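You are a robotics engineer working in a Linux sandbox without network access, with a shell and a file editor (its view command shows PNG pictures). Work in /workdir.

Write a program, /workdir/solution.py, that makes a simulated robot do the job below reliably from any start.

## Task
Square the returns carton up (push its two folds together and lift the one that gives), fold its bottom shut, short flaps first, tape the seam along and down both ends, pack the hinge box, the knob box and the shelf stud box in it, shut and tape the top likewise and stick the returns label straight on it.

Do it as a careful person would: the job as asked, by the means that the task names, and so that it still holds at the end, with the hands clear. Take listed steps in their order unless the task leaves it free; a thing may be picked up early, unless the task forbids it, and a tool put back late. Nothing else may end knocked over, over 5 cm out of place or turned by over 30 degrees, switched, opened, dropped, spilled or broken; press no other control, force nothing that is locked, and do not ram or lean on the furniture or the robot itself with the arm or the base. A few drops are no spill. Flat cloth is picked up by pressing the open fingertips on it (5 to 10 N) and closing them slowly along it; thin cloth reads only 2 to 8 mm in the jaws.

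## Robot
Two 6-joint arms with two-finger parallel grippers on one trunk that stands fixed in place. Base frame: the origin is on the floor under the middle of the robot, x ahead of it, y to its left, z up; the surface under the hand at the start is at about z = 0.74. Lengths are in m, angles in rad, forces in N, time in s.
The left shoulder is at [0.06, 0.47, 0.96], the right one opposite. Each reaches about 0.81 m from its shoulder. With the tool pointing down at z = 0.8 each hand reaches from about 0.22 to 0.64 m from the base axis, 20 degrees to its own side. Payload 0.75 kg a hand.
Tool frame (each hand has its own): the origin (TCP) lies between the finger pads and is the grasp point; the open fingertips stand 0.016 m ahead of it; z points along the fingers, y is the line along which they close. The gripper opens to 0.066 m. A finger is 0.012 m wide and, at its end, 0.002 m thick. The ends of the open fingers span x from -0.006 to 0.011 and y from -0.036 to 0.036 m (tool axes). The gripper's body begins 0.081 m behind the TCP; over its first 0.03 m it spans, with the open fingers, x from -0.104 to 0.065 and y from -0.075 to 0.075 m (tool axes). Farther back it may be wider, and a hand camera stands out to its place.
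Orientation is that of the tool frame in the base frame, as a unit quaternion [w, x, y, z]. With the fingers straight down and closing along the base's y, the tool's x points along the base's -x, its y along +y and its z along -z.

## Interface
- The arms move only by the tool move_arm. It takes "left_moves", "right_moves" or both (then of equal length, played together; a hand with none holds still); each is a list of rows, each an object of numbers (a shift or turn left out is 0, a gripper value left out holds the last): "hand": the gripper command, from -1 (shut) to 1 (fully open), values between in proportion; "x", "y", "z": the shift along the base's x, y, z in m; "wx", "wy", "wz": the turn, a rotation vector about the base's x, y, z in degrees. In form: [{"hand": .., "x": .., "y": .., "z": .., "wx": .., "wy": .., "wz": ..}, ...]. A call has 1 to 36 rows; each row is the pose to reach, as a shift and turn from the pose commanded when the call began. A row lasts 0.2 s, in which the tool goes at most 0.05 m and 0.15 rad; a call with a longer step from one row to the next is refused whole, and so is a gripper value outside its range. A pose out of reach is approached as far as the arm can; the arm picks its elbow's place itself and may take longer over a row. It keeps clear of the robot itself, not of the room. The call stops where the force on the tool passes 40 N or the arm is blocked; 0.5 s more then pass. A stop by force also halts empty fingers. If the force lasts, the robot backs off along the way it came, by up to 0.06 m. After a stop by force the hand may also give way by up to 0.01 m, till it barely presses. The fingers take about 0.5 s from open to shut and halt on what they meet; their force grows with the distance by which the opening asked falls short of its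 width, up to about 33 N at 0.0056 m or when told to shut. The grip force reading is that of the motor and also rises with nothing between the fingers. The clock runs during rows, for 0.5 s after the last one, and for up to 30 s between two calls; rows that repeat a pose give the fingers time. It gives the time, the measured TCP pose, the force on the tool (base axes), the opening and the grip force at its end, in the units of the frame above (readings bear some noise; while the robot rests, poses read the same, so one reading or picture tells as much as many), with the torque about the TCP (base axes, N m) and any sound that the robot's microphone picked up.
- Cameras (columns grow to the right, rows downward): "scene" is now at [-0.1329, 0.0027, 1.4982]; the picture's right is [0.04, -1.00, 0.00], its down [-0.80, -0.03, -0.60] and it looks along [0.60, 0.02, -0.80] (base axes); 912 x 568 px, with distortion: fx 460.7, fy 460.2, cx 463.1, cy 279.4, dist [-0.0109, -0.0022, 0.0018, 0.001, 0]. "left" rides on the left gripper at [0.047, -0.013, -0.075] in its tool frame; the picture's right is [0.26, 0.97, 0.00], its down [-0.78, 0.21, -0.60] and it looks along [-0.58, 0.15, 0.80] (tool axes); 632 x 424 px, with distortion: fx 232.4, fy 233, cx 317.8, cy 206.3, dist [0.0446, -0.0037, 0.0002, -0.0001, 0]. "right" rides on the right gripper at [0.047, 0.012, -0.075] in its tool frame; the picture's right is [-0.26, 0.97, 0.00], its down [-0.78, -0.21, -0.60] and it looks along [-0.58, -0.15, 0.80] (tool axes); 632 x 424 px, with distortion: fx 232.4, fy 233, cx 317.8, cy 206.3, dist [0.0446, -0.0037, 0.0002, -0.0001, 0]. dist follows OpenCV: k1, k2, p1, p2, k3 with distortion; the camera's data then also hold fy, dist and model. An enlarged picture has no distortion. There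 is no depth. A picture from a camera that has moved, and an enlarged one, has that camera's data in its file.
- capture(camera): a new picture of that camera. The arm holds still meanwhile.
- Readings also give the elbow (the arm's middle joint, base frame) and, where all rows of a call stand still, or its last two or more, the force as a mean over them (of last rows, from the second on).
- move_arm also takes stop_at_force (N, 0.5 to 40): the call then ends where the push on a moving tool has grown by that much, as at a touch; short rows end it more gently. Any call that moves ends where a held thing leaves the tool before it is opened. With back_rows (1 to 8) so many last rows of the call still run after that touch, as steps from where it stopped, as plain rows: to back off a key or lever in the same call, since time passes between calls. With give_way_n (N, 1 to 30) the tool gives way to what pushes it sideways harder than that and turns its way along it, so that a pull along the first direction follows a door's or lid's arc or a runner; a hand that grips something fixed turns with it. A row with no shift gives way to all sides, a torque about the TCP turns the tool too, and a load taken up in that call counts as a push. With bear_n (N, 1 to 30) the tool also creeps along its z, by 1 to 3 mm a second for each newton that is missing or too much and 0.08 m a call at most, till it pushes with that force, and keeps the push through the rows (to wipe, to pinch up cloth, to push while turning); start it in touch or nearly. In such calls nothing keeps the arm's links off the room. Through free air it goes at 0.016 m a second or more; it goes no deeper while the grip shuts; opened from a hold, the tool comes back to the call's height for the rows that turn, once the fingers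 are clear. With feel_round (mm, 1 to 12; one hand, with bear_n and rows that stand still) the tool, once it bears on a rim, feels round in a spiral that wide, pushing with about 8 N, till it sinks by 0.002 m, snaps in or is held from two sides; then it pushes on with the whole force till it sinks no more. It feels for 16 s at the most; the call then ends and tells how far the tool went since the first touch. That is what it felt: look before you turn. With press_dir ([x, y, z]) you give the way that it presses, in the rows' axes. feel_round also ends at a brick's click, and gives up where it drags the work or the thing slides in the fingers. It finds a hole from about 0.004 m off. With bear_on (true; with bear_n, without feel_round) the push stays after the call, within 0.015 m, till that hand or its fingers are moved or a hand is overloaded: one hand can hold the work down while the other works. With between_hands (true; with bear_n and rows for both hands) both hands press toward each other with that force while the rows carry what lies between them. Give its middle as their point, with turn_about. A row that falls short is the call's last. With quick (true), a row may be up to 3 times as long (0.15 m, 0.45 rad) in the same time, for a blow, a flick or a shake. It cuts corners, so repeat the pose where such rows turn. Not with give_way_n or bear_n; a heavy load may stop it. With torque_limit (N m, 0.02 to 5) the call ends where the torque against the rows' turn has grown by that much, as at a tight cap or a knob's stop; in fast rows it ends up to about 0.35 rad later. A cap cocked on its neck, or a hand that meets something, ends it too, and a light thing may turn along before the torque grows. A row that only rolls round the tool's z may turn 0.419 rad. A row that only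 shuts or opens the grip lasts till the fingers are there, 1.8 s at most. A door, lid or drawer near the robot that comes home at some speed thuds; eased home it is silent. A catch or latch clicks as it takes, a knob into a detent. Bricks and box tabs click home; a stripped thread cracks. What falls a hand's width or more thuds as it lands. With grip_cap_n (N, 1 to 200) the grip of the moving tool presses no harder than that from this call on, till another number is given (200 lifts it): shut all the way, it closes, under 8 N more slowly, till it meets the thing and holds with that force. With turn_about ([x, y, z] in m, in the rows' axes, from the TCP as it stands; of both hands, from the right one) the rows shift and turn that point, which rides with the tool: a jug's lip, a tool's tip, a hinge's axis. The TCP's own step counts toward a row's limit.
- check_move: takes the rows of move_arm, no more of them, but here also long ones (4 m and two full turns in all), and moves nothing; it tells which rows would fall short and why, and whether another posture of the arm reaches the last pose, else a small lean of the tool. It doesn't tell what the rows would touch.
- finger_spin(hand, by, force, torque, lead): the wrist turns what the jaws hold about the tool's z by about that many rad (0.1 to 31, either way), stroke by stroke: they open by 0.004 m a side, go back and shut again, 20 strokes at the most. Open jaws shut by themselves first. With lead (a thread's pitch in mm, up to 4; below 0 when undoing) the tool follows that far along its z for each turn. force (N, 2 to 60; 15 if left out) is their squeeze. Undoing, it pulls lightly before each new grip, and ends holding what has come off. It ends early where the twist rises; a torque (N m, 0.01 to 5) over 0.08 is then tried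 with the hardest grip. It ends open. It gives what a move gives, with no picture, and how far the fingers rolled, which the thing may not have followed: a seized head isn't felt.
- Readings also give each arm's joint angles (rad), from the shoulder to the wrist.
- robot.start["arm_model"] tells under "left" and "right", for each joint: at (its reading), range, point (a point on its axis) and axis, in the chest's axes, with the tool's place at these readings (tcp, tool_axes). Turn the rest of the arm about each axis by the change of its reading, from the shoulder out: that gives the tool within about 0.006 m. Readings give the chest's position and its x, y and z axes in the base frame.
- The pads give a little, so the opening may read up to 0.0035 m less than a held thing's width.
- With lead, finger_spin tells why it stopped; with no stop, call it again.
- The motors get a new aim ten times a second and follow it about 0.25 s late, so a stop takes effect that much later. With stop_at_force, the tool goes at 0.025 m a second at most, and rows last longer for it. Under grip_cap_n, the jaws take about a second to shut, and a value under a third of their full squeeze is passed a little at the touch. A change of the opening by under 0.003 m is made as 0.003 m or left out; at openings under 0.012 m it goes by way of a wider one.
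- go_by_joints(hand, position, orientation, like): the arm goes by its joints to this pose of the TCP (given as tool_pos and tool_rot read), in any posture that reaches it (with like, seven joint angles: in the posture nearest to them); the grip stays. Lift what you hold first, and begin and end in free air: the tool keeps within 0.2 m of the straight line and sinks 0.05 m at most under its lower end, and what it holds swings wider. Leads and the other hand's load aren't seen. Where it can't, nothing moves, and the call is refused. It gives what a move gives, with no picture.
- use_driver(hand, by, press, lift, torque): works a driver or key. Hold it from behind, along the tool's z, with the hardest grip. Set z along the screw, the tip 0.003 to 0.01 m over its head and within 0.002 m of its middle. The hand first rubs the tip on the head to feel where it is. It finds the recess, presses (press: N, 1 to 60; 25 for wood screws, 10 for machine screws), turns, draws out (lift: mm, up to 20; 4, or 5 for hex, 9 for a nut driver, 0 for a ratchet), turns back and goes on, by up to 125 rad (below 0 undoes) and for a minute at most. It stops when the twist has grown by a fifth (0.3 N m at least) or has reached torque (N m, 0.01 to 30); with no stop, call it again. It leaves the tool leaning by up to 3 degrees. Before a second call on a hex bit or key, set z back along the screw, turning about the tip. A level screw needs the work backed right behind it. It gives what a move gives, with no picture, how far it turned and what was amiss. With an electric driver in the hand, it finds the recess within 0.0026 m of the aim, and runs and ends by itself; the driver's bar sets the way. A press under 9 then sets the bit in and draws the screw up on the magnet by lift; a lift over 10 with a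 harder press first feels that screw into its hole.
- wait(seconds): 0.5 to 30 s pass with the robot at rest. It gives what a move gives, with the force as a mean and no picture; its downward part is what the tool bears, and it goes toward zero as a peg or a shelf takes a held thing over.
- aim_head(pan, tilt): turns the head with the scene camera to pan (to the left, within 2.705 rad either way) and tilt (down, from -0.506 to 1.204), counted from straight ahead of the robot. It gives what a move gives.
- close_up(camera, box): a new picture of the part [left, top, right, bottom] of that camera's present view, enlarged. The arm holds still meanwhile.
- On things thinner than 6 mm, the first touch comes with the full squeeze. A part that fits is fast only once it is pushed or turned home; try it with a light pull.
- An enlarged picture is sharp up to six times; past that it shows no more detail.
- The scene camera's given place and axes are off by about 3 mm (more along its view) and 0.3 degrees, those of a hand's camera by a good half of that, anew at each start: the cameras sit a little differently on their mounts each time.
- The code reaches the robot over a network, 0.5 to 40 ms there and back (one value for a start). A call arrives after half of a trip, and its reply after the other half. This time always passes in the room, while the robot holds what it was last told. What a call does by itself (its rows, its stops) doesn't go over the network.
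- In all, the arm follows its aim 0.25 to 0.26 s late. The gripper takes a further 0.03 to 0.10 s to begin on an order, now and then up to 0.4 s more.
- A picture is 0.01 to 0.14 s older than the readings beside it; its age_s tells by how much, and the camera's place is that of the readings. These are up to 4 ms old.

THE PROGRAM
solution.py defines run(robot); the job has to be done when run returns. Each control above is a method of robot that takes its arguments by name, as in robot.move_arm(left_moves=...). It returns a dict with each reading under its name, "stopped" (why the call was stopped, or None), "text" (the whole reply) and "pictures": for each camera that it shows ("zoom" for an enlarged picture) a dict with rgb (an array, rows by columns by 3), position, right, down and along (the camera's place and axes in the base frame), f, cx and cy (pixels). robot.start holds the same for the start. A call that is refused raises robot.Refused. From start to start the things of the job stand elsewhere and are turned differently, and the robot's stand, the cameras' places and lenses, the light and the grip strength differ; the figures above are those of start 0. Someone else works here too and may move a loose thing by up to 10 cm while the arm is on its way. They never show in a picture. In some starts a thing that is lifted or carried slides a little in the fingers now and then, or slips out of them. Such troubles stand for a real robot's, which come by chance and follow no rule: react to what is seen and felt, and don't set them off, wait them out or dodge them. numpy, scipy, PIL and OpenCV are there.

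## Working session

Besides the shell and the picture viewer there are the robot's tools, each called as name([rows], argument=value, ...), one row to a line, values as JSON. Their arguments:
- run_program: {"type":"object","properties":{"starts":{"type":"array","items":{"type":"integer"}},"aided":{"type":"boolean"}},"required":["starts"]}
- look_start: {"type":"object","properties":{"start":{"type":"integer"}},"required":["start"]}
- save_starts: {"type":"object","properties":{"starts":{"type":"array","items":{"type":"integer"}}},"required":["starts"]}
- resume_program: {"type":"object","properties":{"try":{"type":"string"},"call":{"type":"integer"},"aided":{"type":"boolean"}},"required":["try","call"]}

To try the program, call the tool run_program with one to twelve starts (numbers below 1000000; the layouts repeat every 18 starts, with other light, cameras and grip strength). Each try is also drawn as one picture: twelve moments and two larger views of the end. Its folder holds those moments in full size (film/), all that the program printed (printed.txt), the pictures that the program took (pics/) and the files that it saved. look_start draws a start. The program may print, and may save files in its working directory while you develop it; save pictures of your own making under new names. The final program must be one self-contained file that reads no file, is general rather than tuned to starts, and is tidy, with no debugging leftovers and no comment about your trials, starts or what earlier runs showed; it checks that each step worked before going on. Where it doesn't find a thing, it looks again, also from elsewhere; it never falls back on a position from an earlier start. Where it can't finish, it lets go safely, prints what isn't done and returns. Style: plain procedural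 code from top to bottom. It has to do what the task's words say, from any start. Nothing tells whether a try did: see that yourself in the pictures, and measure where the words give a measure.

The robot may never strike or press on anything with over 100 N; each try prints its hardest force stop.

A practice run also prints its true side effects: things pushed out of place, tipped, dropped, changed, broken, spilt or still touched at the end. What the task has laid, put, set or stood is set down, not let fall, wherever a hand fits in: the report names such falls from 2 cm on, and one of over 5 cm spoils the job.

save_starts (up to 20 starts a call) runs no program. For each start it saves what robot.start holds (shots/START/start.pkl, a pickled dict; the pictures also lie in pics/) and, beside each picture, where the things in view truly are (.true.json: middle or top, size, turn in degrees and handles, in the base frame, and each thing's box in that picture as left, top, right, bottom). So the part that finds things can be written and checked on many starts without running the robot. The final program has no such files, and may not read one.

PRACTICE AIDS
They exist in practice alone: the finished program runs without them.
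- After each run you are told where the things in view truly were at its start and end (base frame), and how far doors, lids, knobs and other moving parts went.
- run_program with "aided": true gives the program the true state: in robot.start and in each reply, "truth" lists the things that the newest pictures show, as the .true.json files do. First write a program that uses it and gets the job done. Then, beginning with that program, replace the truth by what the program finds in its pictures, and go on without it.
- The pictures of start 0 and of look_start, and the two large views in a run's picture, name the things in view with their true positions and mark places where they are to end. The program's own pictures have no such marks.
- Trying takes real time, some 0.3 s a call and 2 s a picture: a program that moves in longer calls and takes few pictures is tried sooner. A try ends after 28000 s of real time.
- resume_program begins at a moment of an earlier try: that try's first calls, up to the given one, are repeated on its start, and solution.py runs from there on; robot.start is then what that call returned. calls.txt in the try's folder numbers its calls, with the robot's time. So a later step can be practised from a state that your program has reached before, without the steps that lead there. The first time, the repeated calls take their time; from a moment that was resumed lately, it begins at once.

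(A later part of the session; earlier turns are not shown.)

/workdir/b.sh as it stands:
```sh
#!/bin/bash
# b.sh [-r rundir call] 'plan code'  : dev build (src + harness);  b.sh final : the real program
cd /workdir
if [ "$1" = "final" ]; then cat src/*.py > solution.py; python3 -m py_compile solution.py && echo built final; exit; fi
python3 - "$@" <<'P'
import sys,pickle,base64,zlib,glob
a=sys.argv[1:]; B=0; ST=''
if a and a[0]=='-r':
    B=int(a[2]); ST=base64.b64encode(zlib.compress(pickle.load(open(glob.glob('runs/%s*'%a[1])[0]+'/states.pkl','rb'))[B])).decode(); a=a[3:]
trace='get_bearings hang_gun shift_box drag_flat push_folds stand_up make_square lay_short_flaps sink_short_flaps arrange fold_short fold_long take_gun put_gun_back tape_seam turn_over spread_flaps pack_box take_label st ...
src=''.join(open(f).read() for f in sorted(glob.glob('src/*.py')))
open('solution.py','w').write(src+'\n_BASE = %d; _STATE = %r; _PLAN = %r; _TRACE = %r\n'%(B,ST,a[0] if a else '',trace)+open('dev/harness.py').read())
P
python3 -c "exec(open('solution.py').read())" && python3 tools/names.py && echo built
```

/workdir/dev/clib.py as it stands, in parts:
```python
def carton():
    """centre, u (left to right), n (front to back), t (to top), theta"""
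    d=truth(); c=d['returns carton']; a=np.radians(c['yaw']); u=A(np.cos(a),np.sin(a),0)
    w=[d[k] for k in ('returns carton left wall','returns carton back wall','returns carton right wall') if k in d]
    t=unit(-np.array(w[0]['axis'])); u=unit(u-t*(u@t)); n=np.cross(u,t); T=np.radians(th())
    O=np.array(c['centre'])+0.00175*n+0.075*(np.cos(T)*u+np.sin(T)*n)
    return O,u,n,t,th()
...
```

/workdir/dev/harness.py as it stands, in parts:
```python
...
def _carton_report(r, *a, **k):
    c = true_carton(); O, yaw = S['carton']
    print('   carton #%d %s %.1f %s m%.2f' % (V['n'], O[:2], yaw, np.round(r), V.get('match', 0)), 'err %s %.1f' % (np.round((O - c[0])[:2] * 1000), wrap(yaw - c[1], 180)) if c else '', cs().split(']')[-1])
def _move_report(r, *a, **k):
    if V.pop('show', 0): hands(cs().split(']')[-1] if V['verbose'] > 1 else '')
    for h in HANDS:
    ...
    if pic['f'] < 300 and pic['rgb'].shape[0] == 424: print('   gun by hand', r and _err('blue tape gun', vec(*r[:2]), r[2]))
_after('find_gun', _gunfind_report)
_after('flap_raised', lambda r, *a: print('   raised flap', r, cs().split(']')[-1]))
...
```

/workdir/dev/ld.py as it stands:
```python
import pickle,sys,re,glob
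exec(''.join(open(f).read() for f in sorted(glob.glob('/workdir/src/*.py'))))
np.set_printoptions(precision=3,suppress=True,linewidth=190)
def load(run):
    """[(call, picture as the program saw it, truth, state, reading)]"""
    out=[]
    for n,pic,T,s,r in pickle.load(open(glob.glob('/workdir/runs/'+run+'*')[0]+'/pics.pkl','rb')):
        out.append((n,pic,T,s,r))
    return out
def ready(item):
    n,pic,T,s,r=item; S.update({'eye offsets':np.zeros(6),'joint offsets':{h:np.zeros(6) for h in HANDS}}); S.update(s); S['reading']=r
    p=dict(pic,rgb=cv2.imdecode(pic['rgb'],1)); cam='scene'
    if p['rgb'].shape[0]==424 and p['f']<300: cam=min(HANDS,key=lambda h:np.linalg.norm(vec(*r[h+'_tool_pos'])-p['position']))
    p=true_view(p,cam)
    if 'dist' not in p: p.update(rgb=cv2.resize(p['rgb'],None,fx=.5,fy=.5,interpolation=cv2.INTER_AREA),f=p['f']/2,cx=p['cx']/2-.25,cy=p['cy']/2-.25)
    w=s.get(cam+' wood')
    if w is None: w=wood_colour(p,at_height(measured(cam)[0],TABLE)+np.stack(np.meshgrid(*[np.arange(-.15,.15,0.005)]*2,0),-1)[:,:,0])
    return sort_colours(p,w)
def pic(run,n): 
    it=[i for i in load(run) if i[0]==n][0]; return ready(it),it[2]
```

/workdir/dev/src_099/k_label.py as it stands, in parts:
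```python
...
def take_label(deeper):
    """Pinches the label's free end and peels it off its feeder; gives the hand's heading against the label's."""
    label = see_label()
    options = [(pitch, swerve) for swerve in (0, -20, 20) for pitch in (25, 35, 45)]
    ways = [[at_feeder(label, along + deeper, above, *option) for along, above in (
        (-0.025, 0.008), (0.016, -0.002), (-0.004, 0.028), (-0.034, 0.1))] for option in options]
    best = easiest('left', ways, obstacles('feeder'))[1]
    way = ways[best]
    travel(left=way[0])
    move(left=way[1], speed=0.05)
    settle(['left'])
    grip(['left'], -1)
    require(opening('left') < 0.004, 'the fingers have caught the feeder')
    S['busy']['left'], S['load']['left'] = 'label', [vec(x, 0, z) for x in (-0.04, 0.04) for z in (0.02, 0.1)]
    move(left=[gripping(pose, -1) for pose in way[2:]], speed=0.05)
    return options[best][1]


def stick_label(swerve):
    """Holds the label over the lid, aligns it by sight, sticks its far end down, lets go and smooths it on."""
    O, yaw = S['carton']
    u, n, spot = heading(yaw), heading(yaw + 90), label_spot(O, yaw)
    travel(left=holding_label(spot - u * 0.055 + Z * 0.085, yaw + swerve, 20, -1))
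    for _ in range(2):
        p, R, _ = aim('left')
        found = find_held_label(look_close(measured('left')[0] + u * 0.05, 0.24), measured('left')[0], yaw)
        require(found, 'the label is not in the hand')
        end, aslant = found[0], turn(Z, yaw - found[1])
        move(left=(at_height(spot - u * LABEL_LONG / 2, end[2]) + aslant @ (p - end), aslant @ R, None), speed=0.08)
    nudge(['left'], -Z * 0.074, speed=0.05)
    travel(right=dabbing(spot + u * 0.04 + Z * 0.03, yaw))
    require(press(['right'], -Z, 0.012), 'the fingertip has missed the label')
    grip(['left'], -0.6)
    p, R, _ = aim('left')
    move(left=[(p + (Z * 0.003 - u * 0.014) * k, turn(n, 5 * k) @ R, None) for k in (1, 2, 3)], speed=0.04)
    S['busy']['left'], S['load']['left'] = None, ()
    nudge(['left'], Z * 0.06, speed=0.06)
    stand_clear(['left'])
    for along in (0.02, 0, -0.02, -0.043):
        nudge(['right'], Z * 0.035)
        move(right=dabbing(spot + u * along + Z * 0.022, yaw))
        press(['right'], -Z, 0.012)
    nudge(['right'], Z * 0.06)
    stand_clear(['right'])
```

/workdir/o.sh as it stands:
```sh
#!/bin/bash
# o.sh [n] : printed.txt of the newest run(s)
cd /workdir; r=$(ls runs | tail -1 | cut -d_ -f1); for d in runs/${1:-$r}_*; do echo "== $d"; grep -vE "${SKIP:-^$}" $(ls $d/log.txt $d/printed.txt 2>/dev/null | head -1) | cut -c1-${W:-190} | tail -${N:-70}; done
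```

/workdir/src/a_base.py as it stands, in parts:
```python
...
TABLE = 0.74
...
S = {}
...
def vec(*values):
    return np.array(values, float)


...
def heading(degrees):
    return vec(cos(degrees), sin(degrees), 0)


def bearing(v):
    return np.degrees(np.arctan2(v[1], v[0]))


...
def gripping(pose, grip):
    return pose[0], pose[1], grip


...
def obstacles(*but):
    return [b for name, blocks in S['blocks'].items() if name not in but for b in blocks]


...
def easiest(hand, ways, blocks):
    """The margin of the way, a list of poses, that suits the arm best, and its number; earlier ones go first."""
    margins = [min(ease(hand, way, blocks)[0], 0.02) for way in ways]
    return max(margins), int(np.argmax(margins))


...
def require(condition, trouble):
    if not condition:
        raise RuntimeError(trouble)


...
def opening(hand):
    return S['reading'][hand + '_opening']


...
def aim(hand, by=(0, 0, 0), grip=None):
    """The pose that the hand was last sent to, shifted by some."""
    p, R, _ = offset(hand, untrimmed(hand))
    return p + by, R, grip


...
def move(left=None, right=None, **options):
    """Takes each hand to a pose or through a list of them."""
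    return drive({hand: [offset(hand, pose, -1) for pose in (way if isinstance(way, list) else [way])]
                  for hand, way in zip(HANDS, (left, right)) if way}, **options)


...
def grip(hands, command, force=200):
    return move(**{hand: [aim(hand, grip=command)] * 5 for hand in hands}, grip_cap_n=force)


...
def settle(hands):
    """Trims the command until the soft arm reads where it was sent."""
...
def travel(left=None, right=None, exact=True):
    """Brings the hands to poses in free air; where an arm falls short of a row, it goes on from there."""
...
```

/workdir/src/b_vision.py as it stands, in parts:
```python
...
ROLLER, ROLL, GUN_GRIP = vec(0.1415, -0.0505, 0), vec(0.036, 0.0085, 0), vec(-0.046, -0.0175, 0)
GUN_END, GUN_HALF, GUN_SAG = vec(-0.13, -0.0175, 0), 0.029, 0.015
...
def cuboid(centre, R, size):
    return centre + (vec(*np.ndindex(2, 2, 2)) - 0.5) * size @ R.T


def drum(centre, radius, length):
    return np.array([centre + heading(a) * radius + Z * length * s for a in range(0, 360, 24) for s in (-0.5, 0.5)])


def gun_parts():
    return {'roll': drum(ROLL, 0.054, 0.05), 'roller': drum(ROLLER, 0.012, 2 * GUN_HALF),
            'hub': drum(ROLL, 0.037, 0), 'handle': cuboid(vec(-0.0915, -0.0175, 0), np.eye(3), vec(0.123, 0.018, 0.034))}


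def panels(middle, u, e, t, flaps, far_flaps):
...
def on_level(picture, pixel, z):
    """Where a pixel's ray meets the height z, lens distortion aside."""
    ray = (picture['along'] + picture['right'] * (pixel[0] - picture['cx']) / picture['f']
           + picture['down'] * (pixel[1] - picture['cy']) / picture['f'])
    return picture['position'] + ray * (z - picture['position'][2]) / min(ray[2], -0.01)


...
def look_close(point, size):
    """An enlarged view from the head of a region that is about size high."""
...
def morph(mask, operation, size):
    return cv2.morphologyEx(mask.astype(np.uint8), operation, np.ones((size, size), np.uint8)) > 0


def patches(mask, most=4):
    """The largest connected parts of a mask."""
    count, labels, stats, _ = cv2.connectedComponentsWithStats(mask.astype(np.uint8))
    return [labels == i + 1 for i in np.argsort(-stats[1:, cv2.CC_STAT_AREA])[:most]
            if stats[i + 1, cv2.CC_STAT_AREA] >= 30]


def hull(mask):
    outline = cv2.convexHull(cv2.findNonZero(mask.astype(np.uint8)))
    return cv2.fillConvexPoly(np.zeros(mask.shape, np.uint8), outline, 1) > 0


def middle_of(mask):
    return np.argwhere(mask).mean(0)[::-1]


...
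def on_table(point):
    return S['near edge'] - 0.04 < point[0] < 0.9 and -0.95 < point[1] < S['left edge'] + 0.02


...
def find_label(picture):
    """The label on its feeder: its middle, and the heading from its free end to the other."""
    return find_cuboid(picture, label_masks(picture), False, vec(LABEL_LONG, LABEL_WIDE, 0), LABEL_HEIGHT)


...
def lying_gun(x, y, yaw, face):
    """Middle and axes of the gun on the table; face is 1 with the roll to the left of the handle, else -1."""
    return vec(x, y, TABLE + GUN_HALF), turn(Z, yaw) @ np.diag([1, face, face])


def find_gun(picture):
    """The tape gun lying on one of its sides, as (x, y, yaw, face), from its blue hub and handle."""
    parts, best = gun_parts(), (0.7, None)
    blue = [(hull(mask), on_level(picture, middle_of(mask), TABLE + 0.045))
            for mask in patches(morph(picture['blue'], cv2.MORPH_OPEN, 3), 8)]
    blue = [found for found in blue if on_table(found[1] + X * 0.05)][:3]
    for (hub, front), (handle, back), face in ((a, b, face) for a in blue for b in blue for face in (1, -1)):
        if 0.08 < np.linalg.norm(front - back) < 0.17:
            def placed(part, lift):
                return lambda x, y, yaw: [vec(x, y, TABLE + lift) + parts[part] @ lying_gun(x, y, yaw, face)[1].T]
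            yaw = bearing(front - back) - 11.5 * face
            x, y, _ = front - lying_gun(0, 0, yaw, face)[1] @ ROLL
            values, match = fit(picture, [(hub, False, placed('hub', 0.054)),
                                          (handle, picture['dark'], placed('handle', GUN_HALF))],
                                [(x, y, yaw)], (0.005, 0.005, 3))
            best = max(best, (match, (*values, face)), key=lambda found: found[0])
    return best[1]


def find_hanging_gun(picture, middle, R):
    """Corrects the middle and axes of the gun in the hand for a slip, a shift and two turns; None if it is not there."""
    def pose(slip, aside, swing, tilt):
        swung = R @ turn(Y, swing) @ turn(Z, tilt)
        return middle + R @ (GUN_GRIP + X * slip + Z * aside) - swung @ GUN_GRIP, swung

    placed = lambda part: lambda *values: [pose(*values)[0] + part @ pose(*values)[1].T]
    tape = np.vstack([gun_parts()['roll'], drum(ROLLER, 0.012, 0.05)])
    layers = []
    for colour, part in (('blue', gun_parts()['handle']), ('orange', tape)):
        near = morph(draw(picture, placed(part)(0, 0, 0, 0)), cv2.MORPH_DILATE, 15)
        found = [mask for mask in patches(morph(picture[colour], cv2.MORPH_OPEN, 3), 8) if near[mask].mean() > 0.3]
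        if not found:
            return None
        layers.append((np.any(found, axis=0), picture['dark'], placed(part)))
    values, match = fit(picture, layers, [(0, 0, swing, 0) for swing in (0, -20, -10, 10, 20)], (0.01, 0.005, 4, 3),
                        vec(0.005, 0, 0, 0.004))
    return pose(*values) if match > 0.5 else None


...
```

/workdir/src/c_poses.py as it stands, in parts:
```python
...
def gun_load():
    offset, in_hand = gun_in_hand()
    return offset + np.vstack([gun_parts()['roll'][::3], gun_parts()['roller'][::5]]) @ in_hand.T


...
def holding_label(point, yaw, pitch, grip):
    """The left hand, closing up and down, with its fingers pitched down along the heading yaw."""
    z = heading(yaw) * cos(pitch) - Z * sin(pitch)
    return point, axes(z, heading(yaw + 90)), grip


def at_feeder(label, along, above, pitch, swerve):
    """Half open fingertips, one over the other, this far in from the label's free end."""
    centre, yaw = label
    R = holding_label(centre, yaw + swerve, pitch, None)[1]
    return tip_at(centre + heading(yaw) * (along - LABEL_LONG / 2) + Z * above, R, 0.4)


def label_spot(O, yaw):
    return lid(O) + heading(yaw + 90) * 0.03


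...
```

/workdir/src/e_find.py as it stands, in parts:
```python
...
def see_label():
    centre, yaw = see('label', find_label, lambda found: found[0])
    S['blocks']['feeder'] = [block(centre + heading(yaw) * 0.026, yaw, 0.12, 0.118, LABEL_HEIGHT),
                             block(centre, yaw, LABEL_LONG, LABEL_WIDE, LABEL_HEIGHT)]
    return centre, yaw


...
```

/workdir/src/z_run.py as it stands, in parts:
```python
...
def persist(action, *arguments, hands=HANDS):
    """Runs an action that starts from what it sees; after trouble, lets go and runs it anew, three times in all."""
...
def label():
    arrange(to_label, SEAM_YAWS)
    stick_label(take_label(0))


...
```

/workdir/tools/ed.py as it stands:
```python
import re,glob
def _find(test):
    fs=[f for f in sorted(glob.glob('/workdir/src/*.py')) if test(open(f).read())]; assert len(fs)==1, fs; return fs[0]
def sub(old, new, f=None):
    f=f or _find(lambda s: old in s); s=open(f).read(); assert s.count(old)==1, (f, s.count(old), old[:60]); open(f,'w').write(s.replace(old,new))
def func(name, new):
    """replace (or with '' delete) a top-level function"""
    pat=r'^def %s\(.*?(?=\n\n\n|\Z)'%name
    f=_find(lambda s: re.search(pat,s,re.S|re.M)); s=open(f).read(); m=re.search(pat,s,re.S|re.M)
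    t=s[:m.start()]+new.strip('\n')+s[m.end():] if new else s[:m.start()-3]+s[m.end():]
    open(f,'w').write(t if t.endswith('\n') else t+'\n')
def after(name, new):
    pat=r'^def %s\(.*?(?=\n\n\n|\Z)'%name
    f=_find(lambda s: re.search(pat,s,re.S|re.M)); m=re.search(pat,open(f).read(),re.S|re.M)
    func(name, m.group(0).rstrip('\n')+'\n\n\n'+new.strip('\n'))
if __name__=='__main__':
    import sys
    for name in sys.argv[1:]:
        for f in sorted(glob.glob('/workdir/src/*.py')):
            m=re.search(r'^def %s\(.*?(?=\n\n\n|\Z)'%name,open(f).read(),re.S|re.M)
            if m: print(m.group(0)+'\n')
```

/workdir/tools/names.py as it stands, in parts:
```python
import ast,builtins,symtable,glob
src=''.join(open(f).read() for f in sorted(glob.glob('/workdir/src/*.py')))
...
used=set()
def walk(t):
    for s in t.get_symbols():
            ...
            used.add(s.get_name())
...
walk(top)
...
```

View /workdir/m.png

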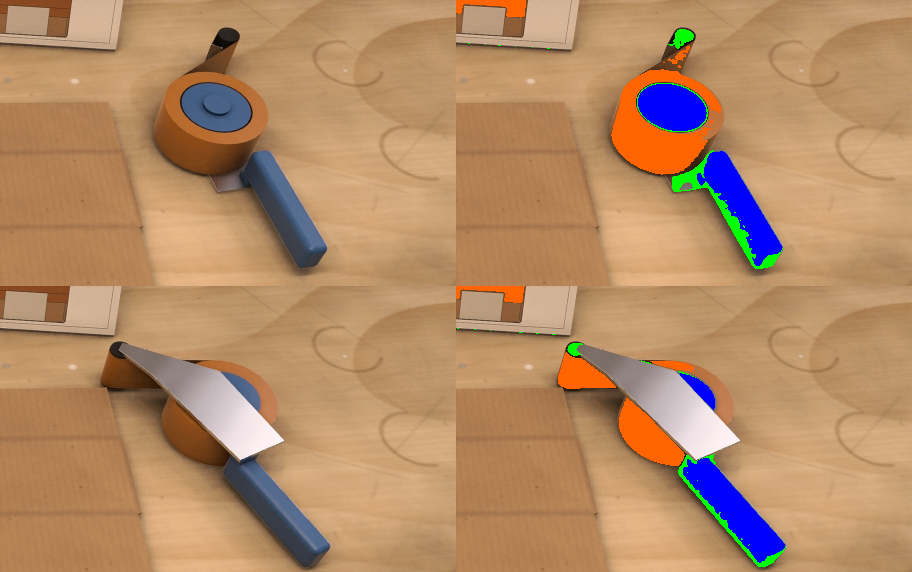

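```bash
cd /workdir && PYTHONPATH=tools python3 - <<'P'
from ed import *
func('find_gun','''def find_gun(picture):
    """The lying tape gun as (x, y, yaw, face), from its blue handle and its hub or, where the plate hides that, its tape."""
    parts, spots = gun_parts(), {}
    for colour in ('blue', 'orange'):
        found = [(mask, on_level(picture, middle_of(mask), TABLE + 0.04))
                 for mask in patches(morph(picture[colour], cv2.MORPH_OPEN, 3), 8)]
        spots[colour] = [(mask, spot) for mask, spot in found if on_table(spot + X * 0.05)][:4]
    for face, colour, head, lift, hidden in ((1, 'blue', 'hub', 0.054, False), (-1, 'orange', 'tape', 0.025, ~picture['wood'])):
        def placed(part, lift):
            return lambda x, y, yaw: [vec(x, y, TABLE + lift) + parts[part] @ lying_gun(x, y, yaw, face)[1].T]

        best = 0.7, None
        for (mask, front), (handle, back) in ((a, b) for a in spots[colour] for b in spots['blue']):
            if 0.08 < np.linalg.norm(front - back) < 0.2:
                yaws = bearing(front - back) - face * vec(11.5, 0, -10)
                values, match = fit(picture, [(hull(mask), hidden, placed(head, lift)),
                                              (hull(handle), picture['dark'], placed('handle', 0.025 + 0.004 * face))],
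                                    [(*(back + heading(yaw + 11 * face) * 0.093)[:2], yaw) for yaw in yaws], (0.005, 0.005, 3))
                best = max(best, (match, (*values, face)), key=lambda found: found[0])
        if best[1]:
            return best[1]
''')
func('gun_parts','''def gun_parts():
    roll = drum(ROLL, 0.054, 0.05)
    return {'roll': roll, 'roller': drum(ROLLER, 0.012, 2 * GUN_HALF), 'tape': np.vstack([roll, drum(ROLLER, 0.012, 0.05)]),
            'hub': drum(ROLL, 0.037, 0), 'handle': cuboid(vec(-0.0915, -0.0175, 0), np.eye(3), vec(0.123, 0.018, 0.034))}
''')
sub('''    tape = np.vstack([gun_parts()['roll'], drum(ROLLER, 0.012, 0.05)])
''','')
sub("('orange', tape)):","('orange', gun_parts()['tape'])):")
P
python3 - <<'P'
exec(open('/workdir/dev/ld.py').read())
_f=fit
def fit(*a,**k):
    r=_f(*a,**k); print('  m%.2f'%r[1],end=''); return r
for it in load('103_start2')+[i for i in load('101_start4') if i[0]<8 or i[0]>46][1:]:
    if 'blue tape gun' in it[2] and 'scene wood' in it[3] and 'near edge' in it[3]:
        g=find_gun(ready(it)); t=it[2]['blue tape gun']; print(' ',it[0],g and (np.round((vec(*g[:2])-t['centre'][:2])*1000),round(g[2]-t['yaw'],1),g[3]))
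P
./b.sh -r 103_start2 89 'V["keep"]=1
V["verbose"]=1; _after("carry_gun",gunpose)
S["gun astray"]=True
fetch_gun(); V["verbose"]=0; take_gun(); put_gun_back()'
```

```text
  m0.41  m0.93  59 (array([0., 2.]), np.float64(0.3), 1)
  m0.22  m0.94  62 (array([-3., -1.]), np.float64(0.3), 1)
  m0.33  m0.51  m0.80  m0.17  m0.23  79 (array([ 1., -3.]), np.float64(-2.1), -1)
  m0.73  80 (array([ 2., -2.]), np.float64(-1.9), -1)
  m0.75  83 (array([ 0., -2.]), np.float64(-1.9), -1)
  m0.17  m0.20  m0.70  85 None
  m0.30  m0.46  m0.79  m0.13  m0.18  87 (array([-1., -3.]), np.float64(-3.8), -1)
  m0.71  89 (array([-0., -2.]), np.float64(-2.9), -1)
  m0.42  m0.84  4 (array([13.,  4.]), np.float64(-1.2), 1)
  5 None
  m0.42  m0.84  6 (array([10.,  5.]), np.float64(-0.8), 1)
  m0.43  m0.92  7 (array([10.,  5.]), np.float64(-0.7), 1)
  m0.42  m0.85  48 (array([ 3., -1.]), np.float64(-0.9), 1)
  49 None
  m0.43  m0.93  50 (array([ 2., -0.]), np.float64(-0.3), 1)
  51 None
  52 None
  53 None
  m0.42  m0.85  54 (array([2., 3.]), np.float64(0.4), 1)
  m0.43  m0.91  55 (array([2., 0.]), np.float64(-0.5), 1)
  m0.43  m0.91  56 (array([3., 1.]), np.float64(-0.1), 1)
  m0.43  m0.93  57 (array([ 2., -0.]), np.float64(-0.3), 1)
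  m0.43  m0.93  58 (array([ 2., -0.]), np.float64(-0.2), 1)
built
```

```bash
cd /workdir && PYTHONPATH=tools python3 - <<'P'
from ed import *
sub("        best = 0.7, None\n","        best = 0.66 + 0.04 * face, None\n")
P
./b.sh -r 103_start2 89 'V["keep"]=1
V["verbose"]=1; _after("carry_gun",gunpose)
S["gun astray"]=True
fetch_gun(); V["verbose"]=0; take_gun(); put_gun_back()'
```

```text
built
```

resume_program(try="103_start2", call=89, aided=true)

```text
start 2: the program ran to its end; ended at 169 s after 44 calls; force stops 0; side effects: none; picture: runs/104_start2/film.png
truly, at the start (base frame, m): returns carton middle [0.482, -0.081, 0.742], turned -95.0 degrees; hinge box middle [0.424, 0.277, 0.759], turned 153.0 degrees; returns carton inside top [0.437, -0.078, 0.818], turned -95.0 degrees; knob box middle [0.405, 0.121, 0.759], turned -10.0 degrees; shelf stud box middle [0.553, 0.091, 0.754], turned 23.0 degrees; returns label middle [0.602, 0.258, 0.815], turned -66.0 degrees; returns carton back bottom flap middle [0.381, -0.223, 0.751], turned to 0.0 degrees (shut 90.0, open 0.0); returns carton front bottom flap middle [0.393, -0.074, 0.742], turned to 0.0 degrees (shut 90.0, open 0.0); returns carton left bottom flap middle [0.4, -0.039, 0.748], turned to 0.0 degrees (shut 90.0, open 0.0); returns carton back wall middle [0.469, -0.231, 0.751], turned to 178.0 degrees (shut 90.0, open 0.0); returns carton left wall middle [0.485, -0.046, 0.748], turned to 2.0 degrees (shut 90.0, open 0.0); label feeder middle [0.626, 0.268, 0.777], turned -66.0 degrees; returns carton back top flap middle [0.558, -0.238, 0.751], turned to 0.0 degrees (shut 90.0, open 0.0); returns carton left top flap middle [0.569, -0.053, 0.748], turned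 to 0.0 degrees (shut 90.0, open 0.0); returns carton front top flap middle [0.57, -0.088, 0.742], turned to 0.0 degrees (shut 90.0, open 0.0)
truly, at the end (base frame, m): hinge box middle [0.424, 0.277, 0.759], turned 153.0 degrees; returns carton inside top [0.437, -0.078, 0.818], turned -95.0 degrees; knob box middle [0.405, 0.121, 0.759], turned -10.0 degrees; shelf stud box middle [0.553, 0.091, 0.754], turned 23.0 degrees; returns label middle [0.602, 0.258, 0.815], turned -66.0 degrees; blue tape gun middle [0.491, -0.455, 0.769], turned 7.0 degrees
truly, parts that move: returns carton back bottom flap turns from 90 (shut) to 0 (open) degrees: 0 at the start, 0 to 0 on the way, 0 at the end; returns carton front bottom flap turns from 90 (shut) to 0 (open) degrees: 0 at the start, 0 to 0 on the way, 0 at the end; returns carton left bottom flap turns from 90 (shut) to 0 (open) degrees: 0 at the start, 0 to 0 on the way, 0 at the end; returns carton back wall turns from 90 (shut) to 0 (open) degrees: 178 at the start, 178 to 178 on the way, 178 at the end; returns carton left wall turns from 90 (shut) to 0 (open) degrees: 2 at the start, 2 to 2 on the way, 2 at the end; returns carton back top flap turns from 90 (shut) to 0 (open) degrees: 0 at the start, 0 to 0 on the way, 0 at the end; returns carton left top flap turns from 90 (shut) to 0 (open) degrees: 0 at the start, 0 to 0 on the way, 0 at the end; returns carton front top flap turns from 90 (shut) to 0 (open) degrees: 0 at the start, 0 to 0 on the way, 0 at the end
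```

```bash
cd /workdir && N=70 SKIP='^  File|^    [a-z~]' ./o.sh | sed 's/l\[.*o66 r/r/' | tail -n +3
```

```text
   gun [ 0.484 -0.455] 18 err [ 0. -2.] -2.0 -1
    #93 r[ 0.357 -0.477  0.835] lag[ 0  1 -9] F[1 1 2] o53
   gun by hand None
    #95 r[ 0.358 -0.477  0.799] lag[ -1   1 -10] F[1 0 1] o53
    #96 r[ 0.355 -0.477  0.795] lag[-2 -1 -9] F[0 1 2] o53
    #97 r[ 0.354 -0.477  0.762] lag[ 0 -1 -8] F[1 0 2] o53
    #98 r[ 0.351 -0.478  0.762] lag[ 4 -2 -5] F[-1  0  1] o53
    #99 r[ 0.352 -0.479  0.763] lag[ 7 -2 -4] F[-1  0  0] o53
    #100 r[ 0.353 -0.48   0.762] lag[ 7 -1 -4] F[-2  0  0] o22
    #101 r[ 0.358 -0.479  1.067] lag[ 1 -1  7] F[-1  1 -7] o22
      gun [0.401, -0.483, 0.931] 22.0 100
    #103 r[ 0.559 -0.483  1.064] lag[ 0  3 10] F[-4  0 -6] o22
    #104 r[ 0.56  -0.483  1.069] lag[-2  4 10] F[ 1  0 -4] o22
    #105 r[ 0.559 -0.481  1.052] lag[-1  2 17] F[ 6  0 -3] o22
      gun [0.622, -0.473, 0.923] -11.0 63
    #106 r[ 0.491 -0.466  1.03 ] lag[-1  2 10] F[ 4  0 -3] o22
      gun [0.546, -0.458, 0.898] -12.0 66
    #107 r[ 0.422 -0.454  1.016] lag[-1  3  3] F[ 4  0 -2] o22
      gun [0.48, -0.446, 0.885] -12.0 65
    #108 r[ 0.342 -0.436  0.975] lag[ 1  1 -6] F[1 0 3] o22
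      gun [0.434, -0.436, 0.866] -12.0 47
    #109 r[ 0.335 -0.434  0.901] lag[ 8  0 -2] F[-4  1  0] o22
      gun [0.454, -0.436, 0.828] -10.0 25
    #110 r[ 0.354 -0.435  0.786] lag[ 8 -4 -7] F[-6  1  7] o22
      gun [0.484, -0.44, 0.771] -11.0 3
    #111 r[ 0.355 -0.434  0.785] lag[ 8 -4 -7] F[1 0 0] o53
    #112 r[ 0.355 -0.437  0.855] lag[ 7 -1  4] F[-1  0 -2] o53
   gun [ 0.485 -0.443] -12 err [1. 1.] 0.5 1
MARK 114 hang_gun t=140 real=34  
   gun [ 0.485 -0.443] -12 err [1. 1.] 0.4 1
    #117 r[ 0.434 -0.454  0.828] lag[ 9  3 -3] F[-4  0  0] o53
   gun by hand [ 0.481 -0.446] -12 err [-3. -2.] 0.4
      gun [0.487, -0.515, 0.941] -33.0 87
MARK 124 take_gun t=155 real=50  
      gun [0.493, -0.454, 0.773] 6.0 1
   gun [ 0.492 -0.453] 6 err [1. 2.] -0.6 1
MARK 132 put_gun_back t=168 real=70  
```

```bash
cd /workdir && PYTHONPATH=tools python3 - <<'P'
from ed import *
func('take_label','''def take_label():
    """Pinches the label's free end and peels it off its feeder; gives the hand's heading against the label's."""
    label = see_label()
    options = [(pitch, swerve) for swerve in (0, -20, 20) for pitch in (25, 35, 45)]
    ways = [[at_feeder(label, along + S['label depth'], above, *option) for along, above in (
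        (-0.025, 0.008), (0.016, -0.002), (-0.004, 0.028), (-0.034, 0.1))] for option in options]
    best = easiest('left', ways, obstacles('feeder'))[1]
    way = ways[best]
    travel(left=way[0])
    require(np.linalg.norm(see_label()[0] - label[0]) < 0.012, 'the label feeder has been moved')
    move(left=way[1], speed=0.05)
    settle(['left'])
    grip(['left'], -1)
    if opening('left') > 0.004:
        S['label depth'] -= 0.005
        move(left=[aim('left', grip=0.4)] * 4 + [way[0]], speed=0.05)
        raise RuntimeError('the fingers have caught the feeder')
    S['busy']['left'], S['load']['left'] = 'label', [vec(x, 0, z) for x in (-0.04, 0.04) for z in (0.02, 0.1)]
    move(left=[gripping(pose, -1) for pose in way[2:]], speed=0.05)
    O, yaw = S['carton']
    travel(left=holding_label(label_spot(O, yaw) - heading(yaw) * 0.055 + Z * 0.085, yaw + options[best][1], 20, -1))
    left_behind = find_label(look_close(label[0], 0.3))
    if left_behind and np.linalg.norm(left_behind[0] - label[0]) < 0.04:
        S['label depth'] += 0.004
        raise RuntimeError('the fingers have missed the label')
''')
sub("def stick_label(swerve):","def stick_label():")
sub('''    O, yaw = S['carton']
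    u, n, spot = heading(yaw), heading(yaw + 90), label_spot(O, yaw)
    travel(left=holding_label(spot - u * 0.055 + Z * 0.085, yaw + swerve, 20, -1))
''','''    O, yaw = S['carton']
    u, n, spot = heading(yaw), heading(yaw + 90), label_spot(O, yaw)
''')
sub("Pinches the label's free end and peels it off its feeder; gives the hand's heading against the label's.","Pinches the label's free end, peels it off its feeder and brings it over the carton.")
sub("    stick_label(take_label(0))","    S['label depth'] = 0\n    persist(take_label)\n    stick_label()")
P
./b.sh
```

```text
built
```

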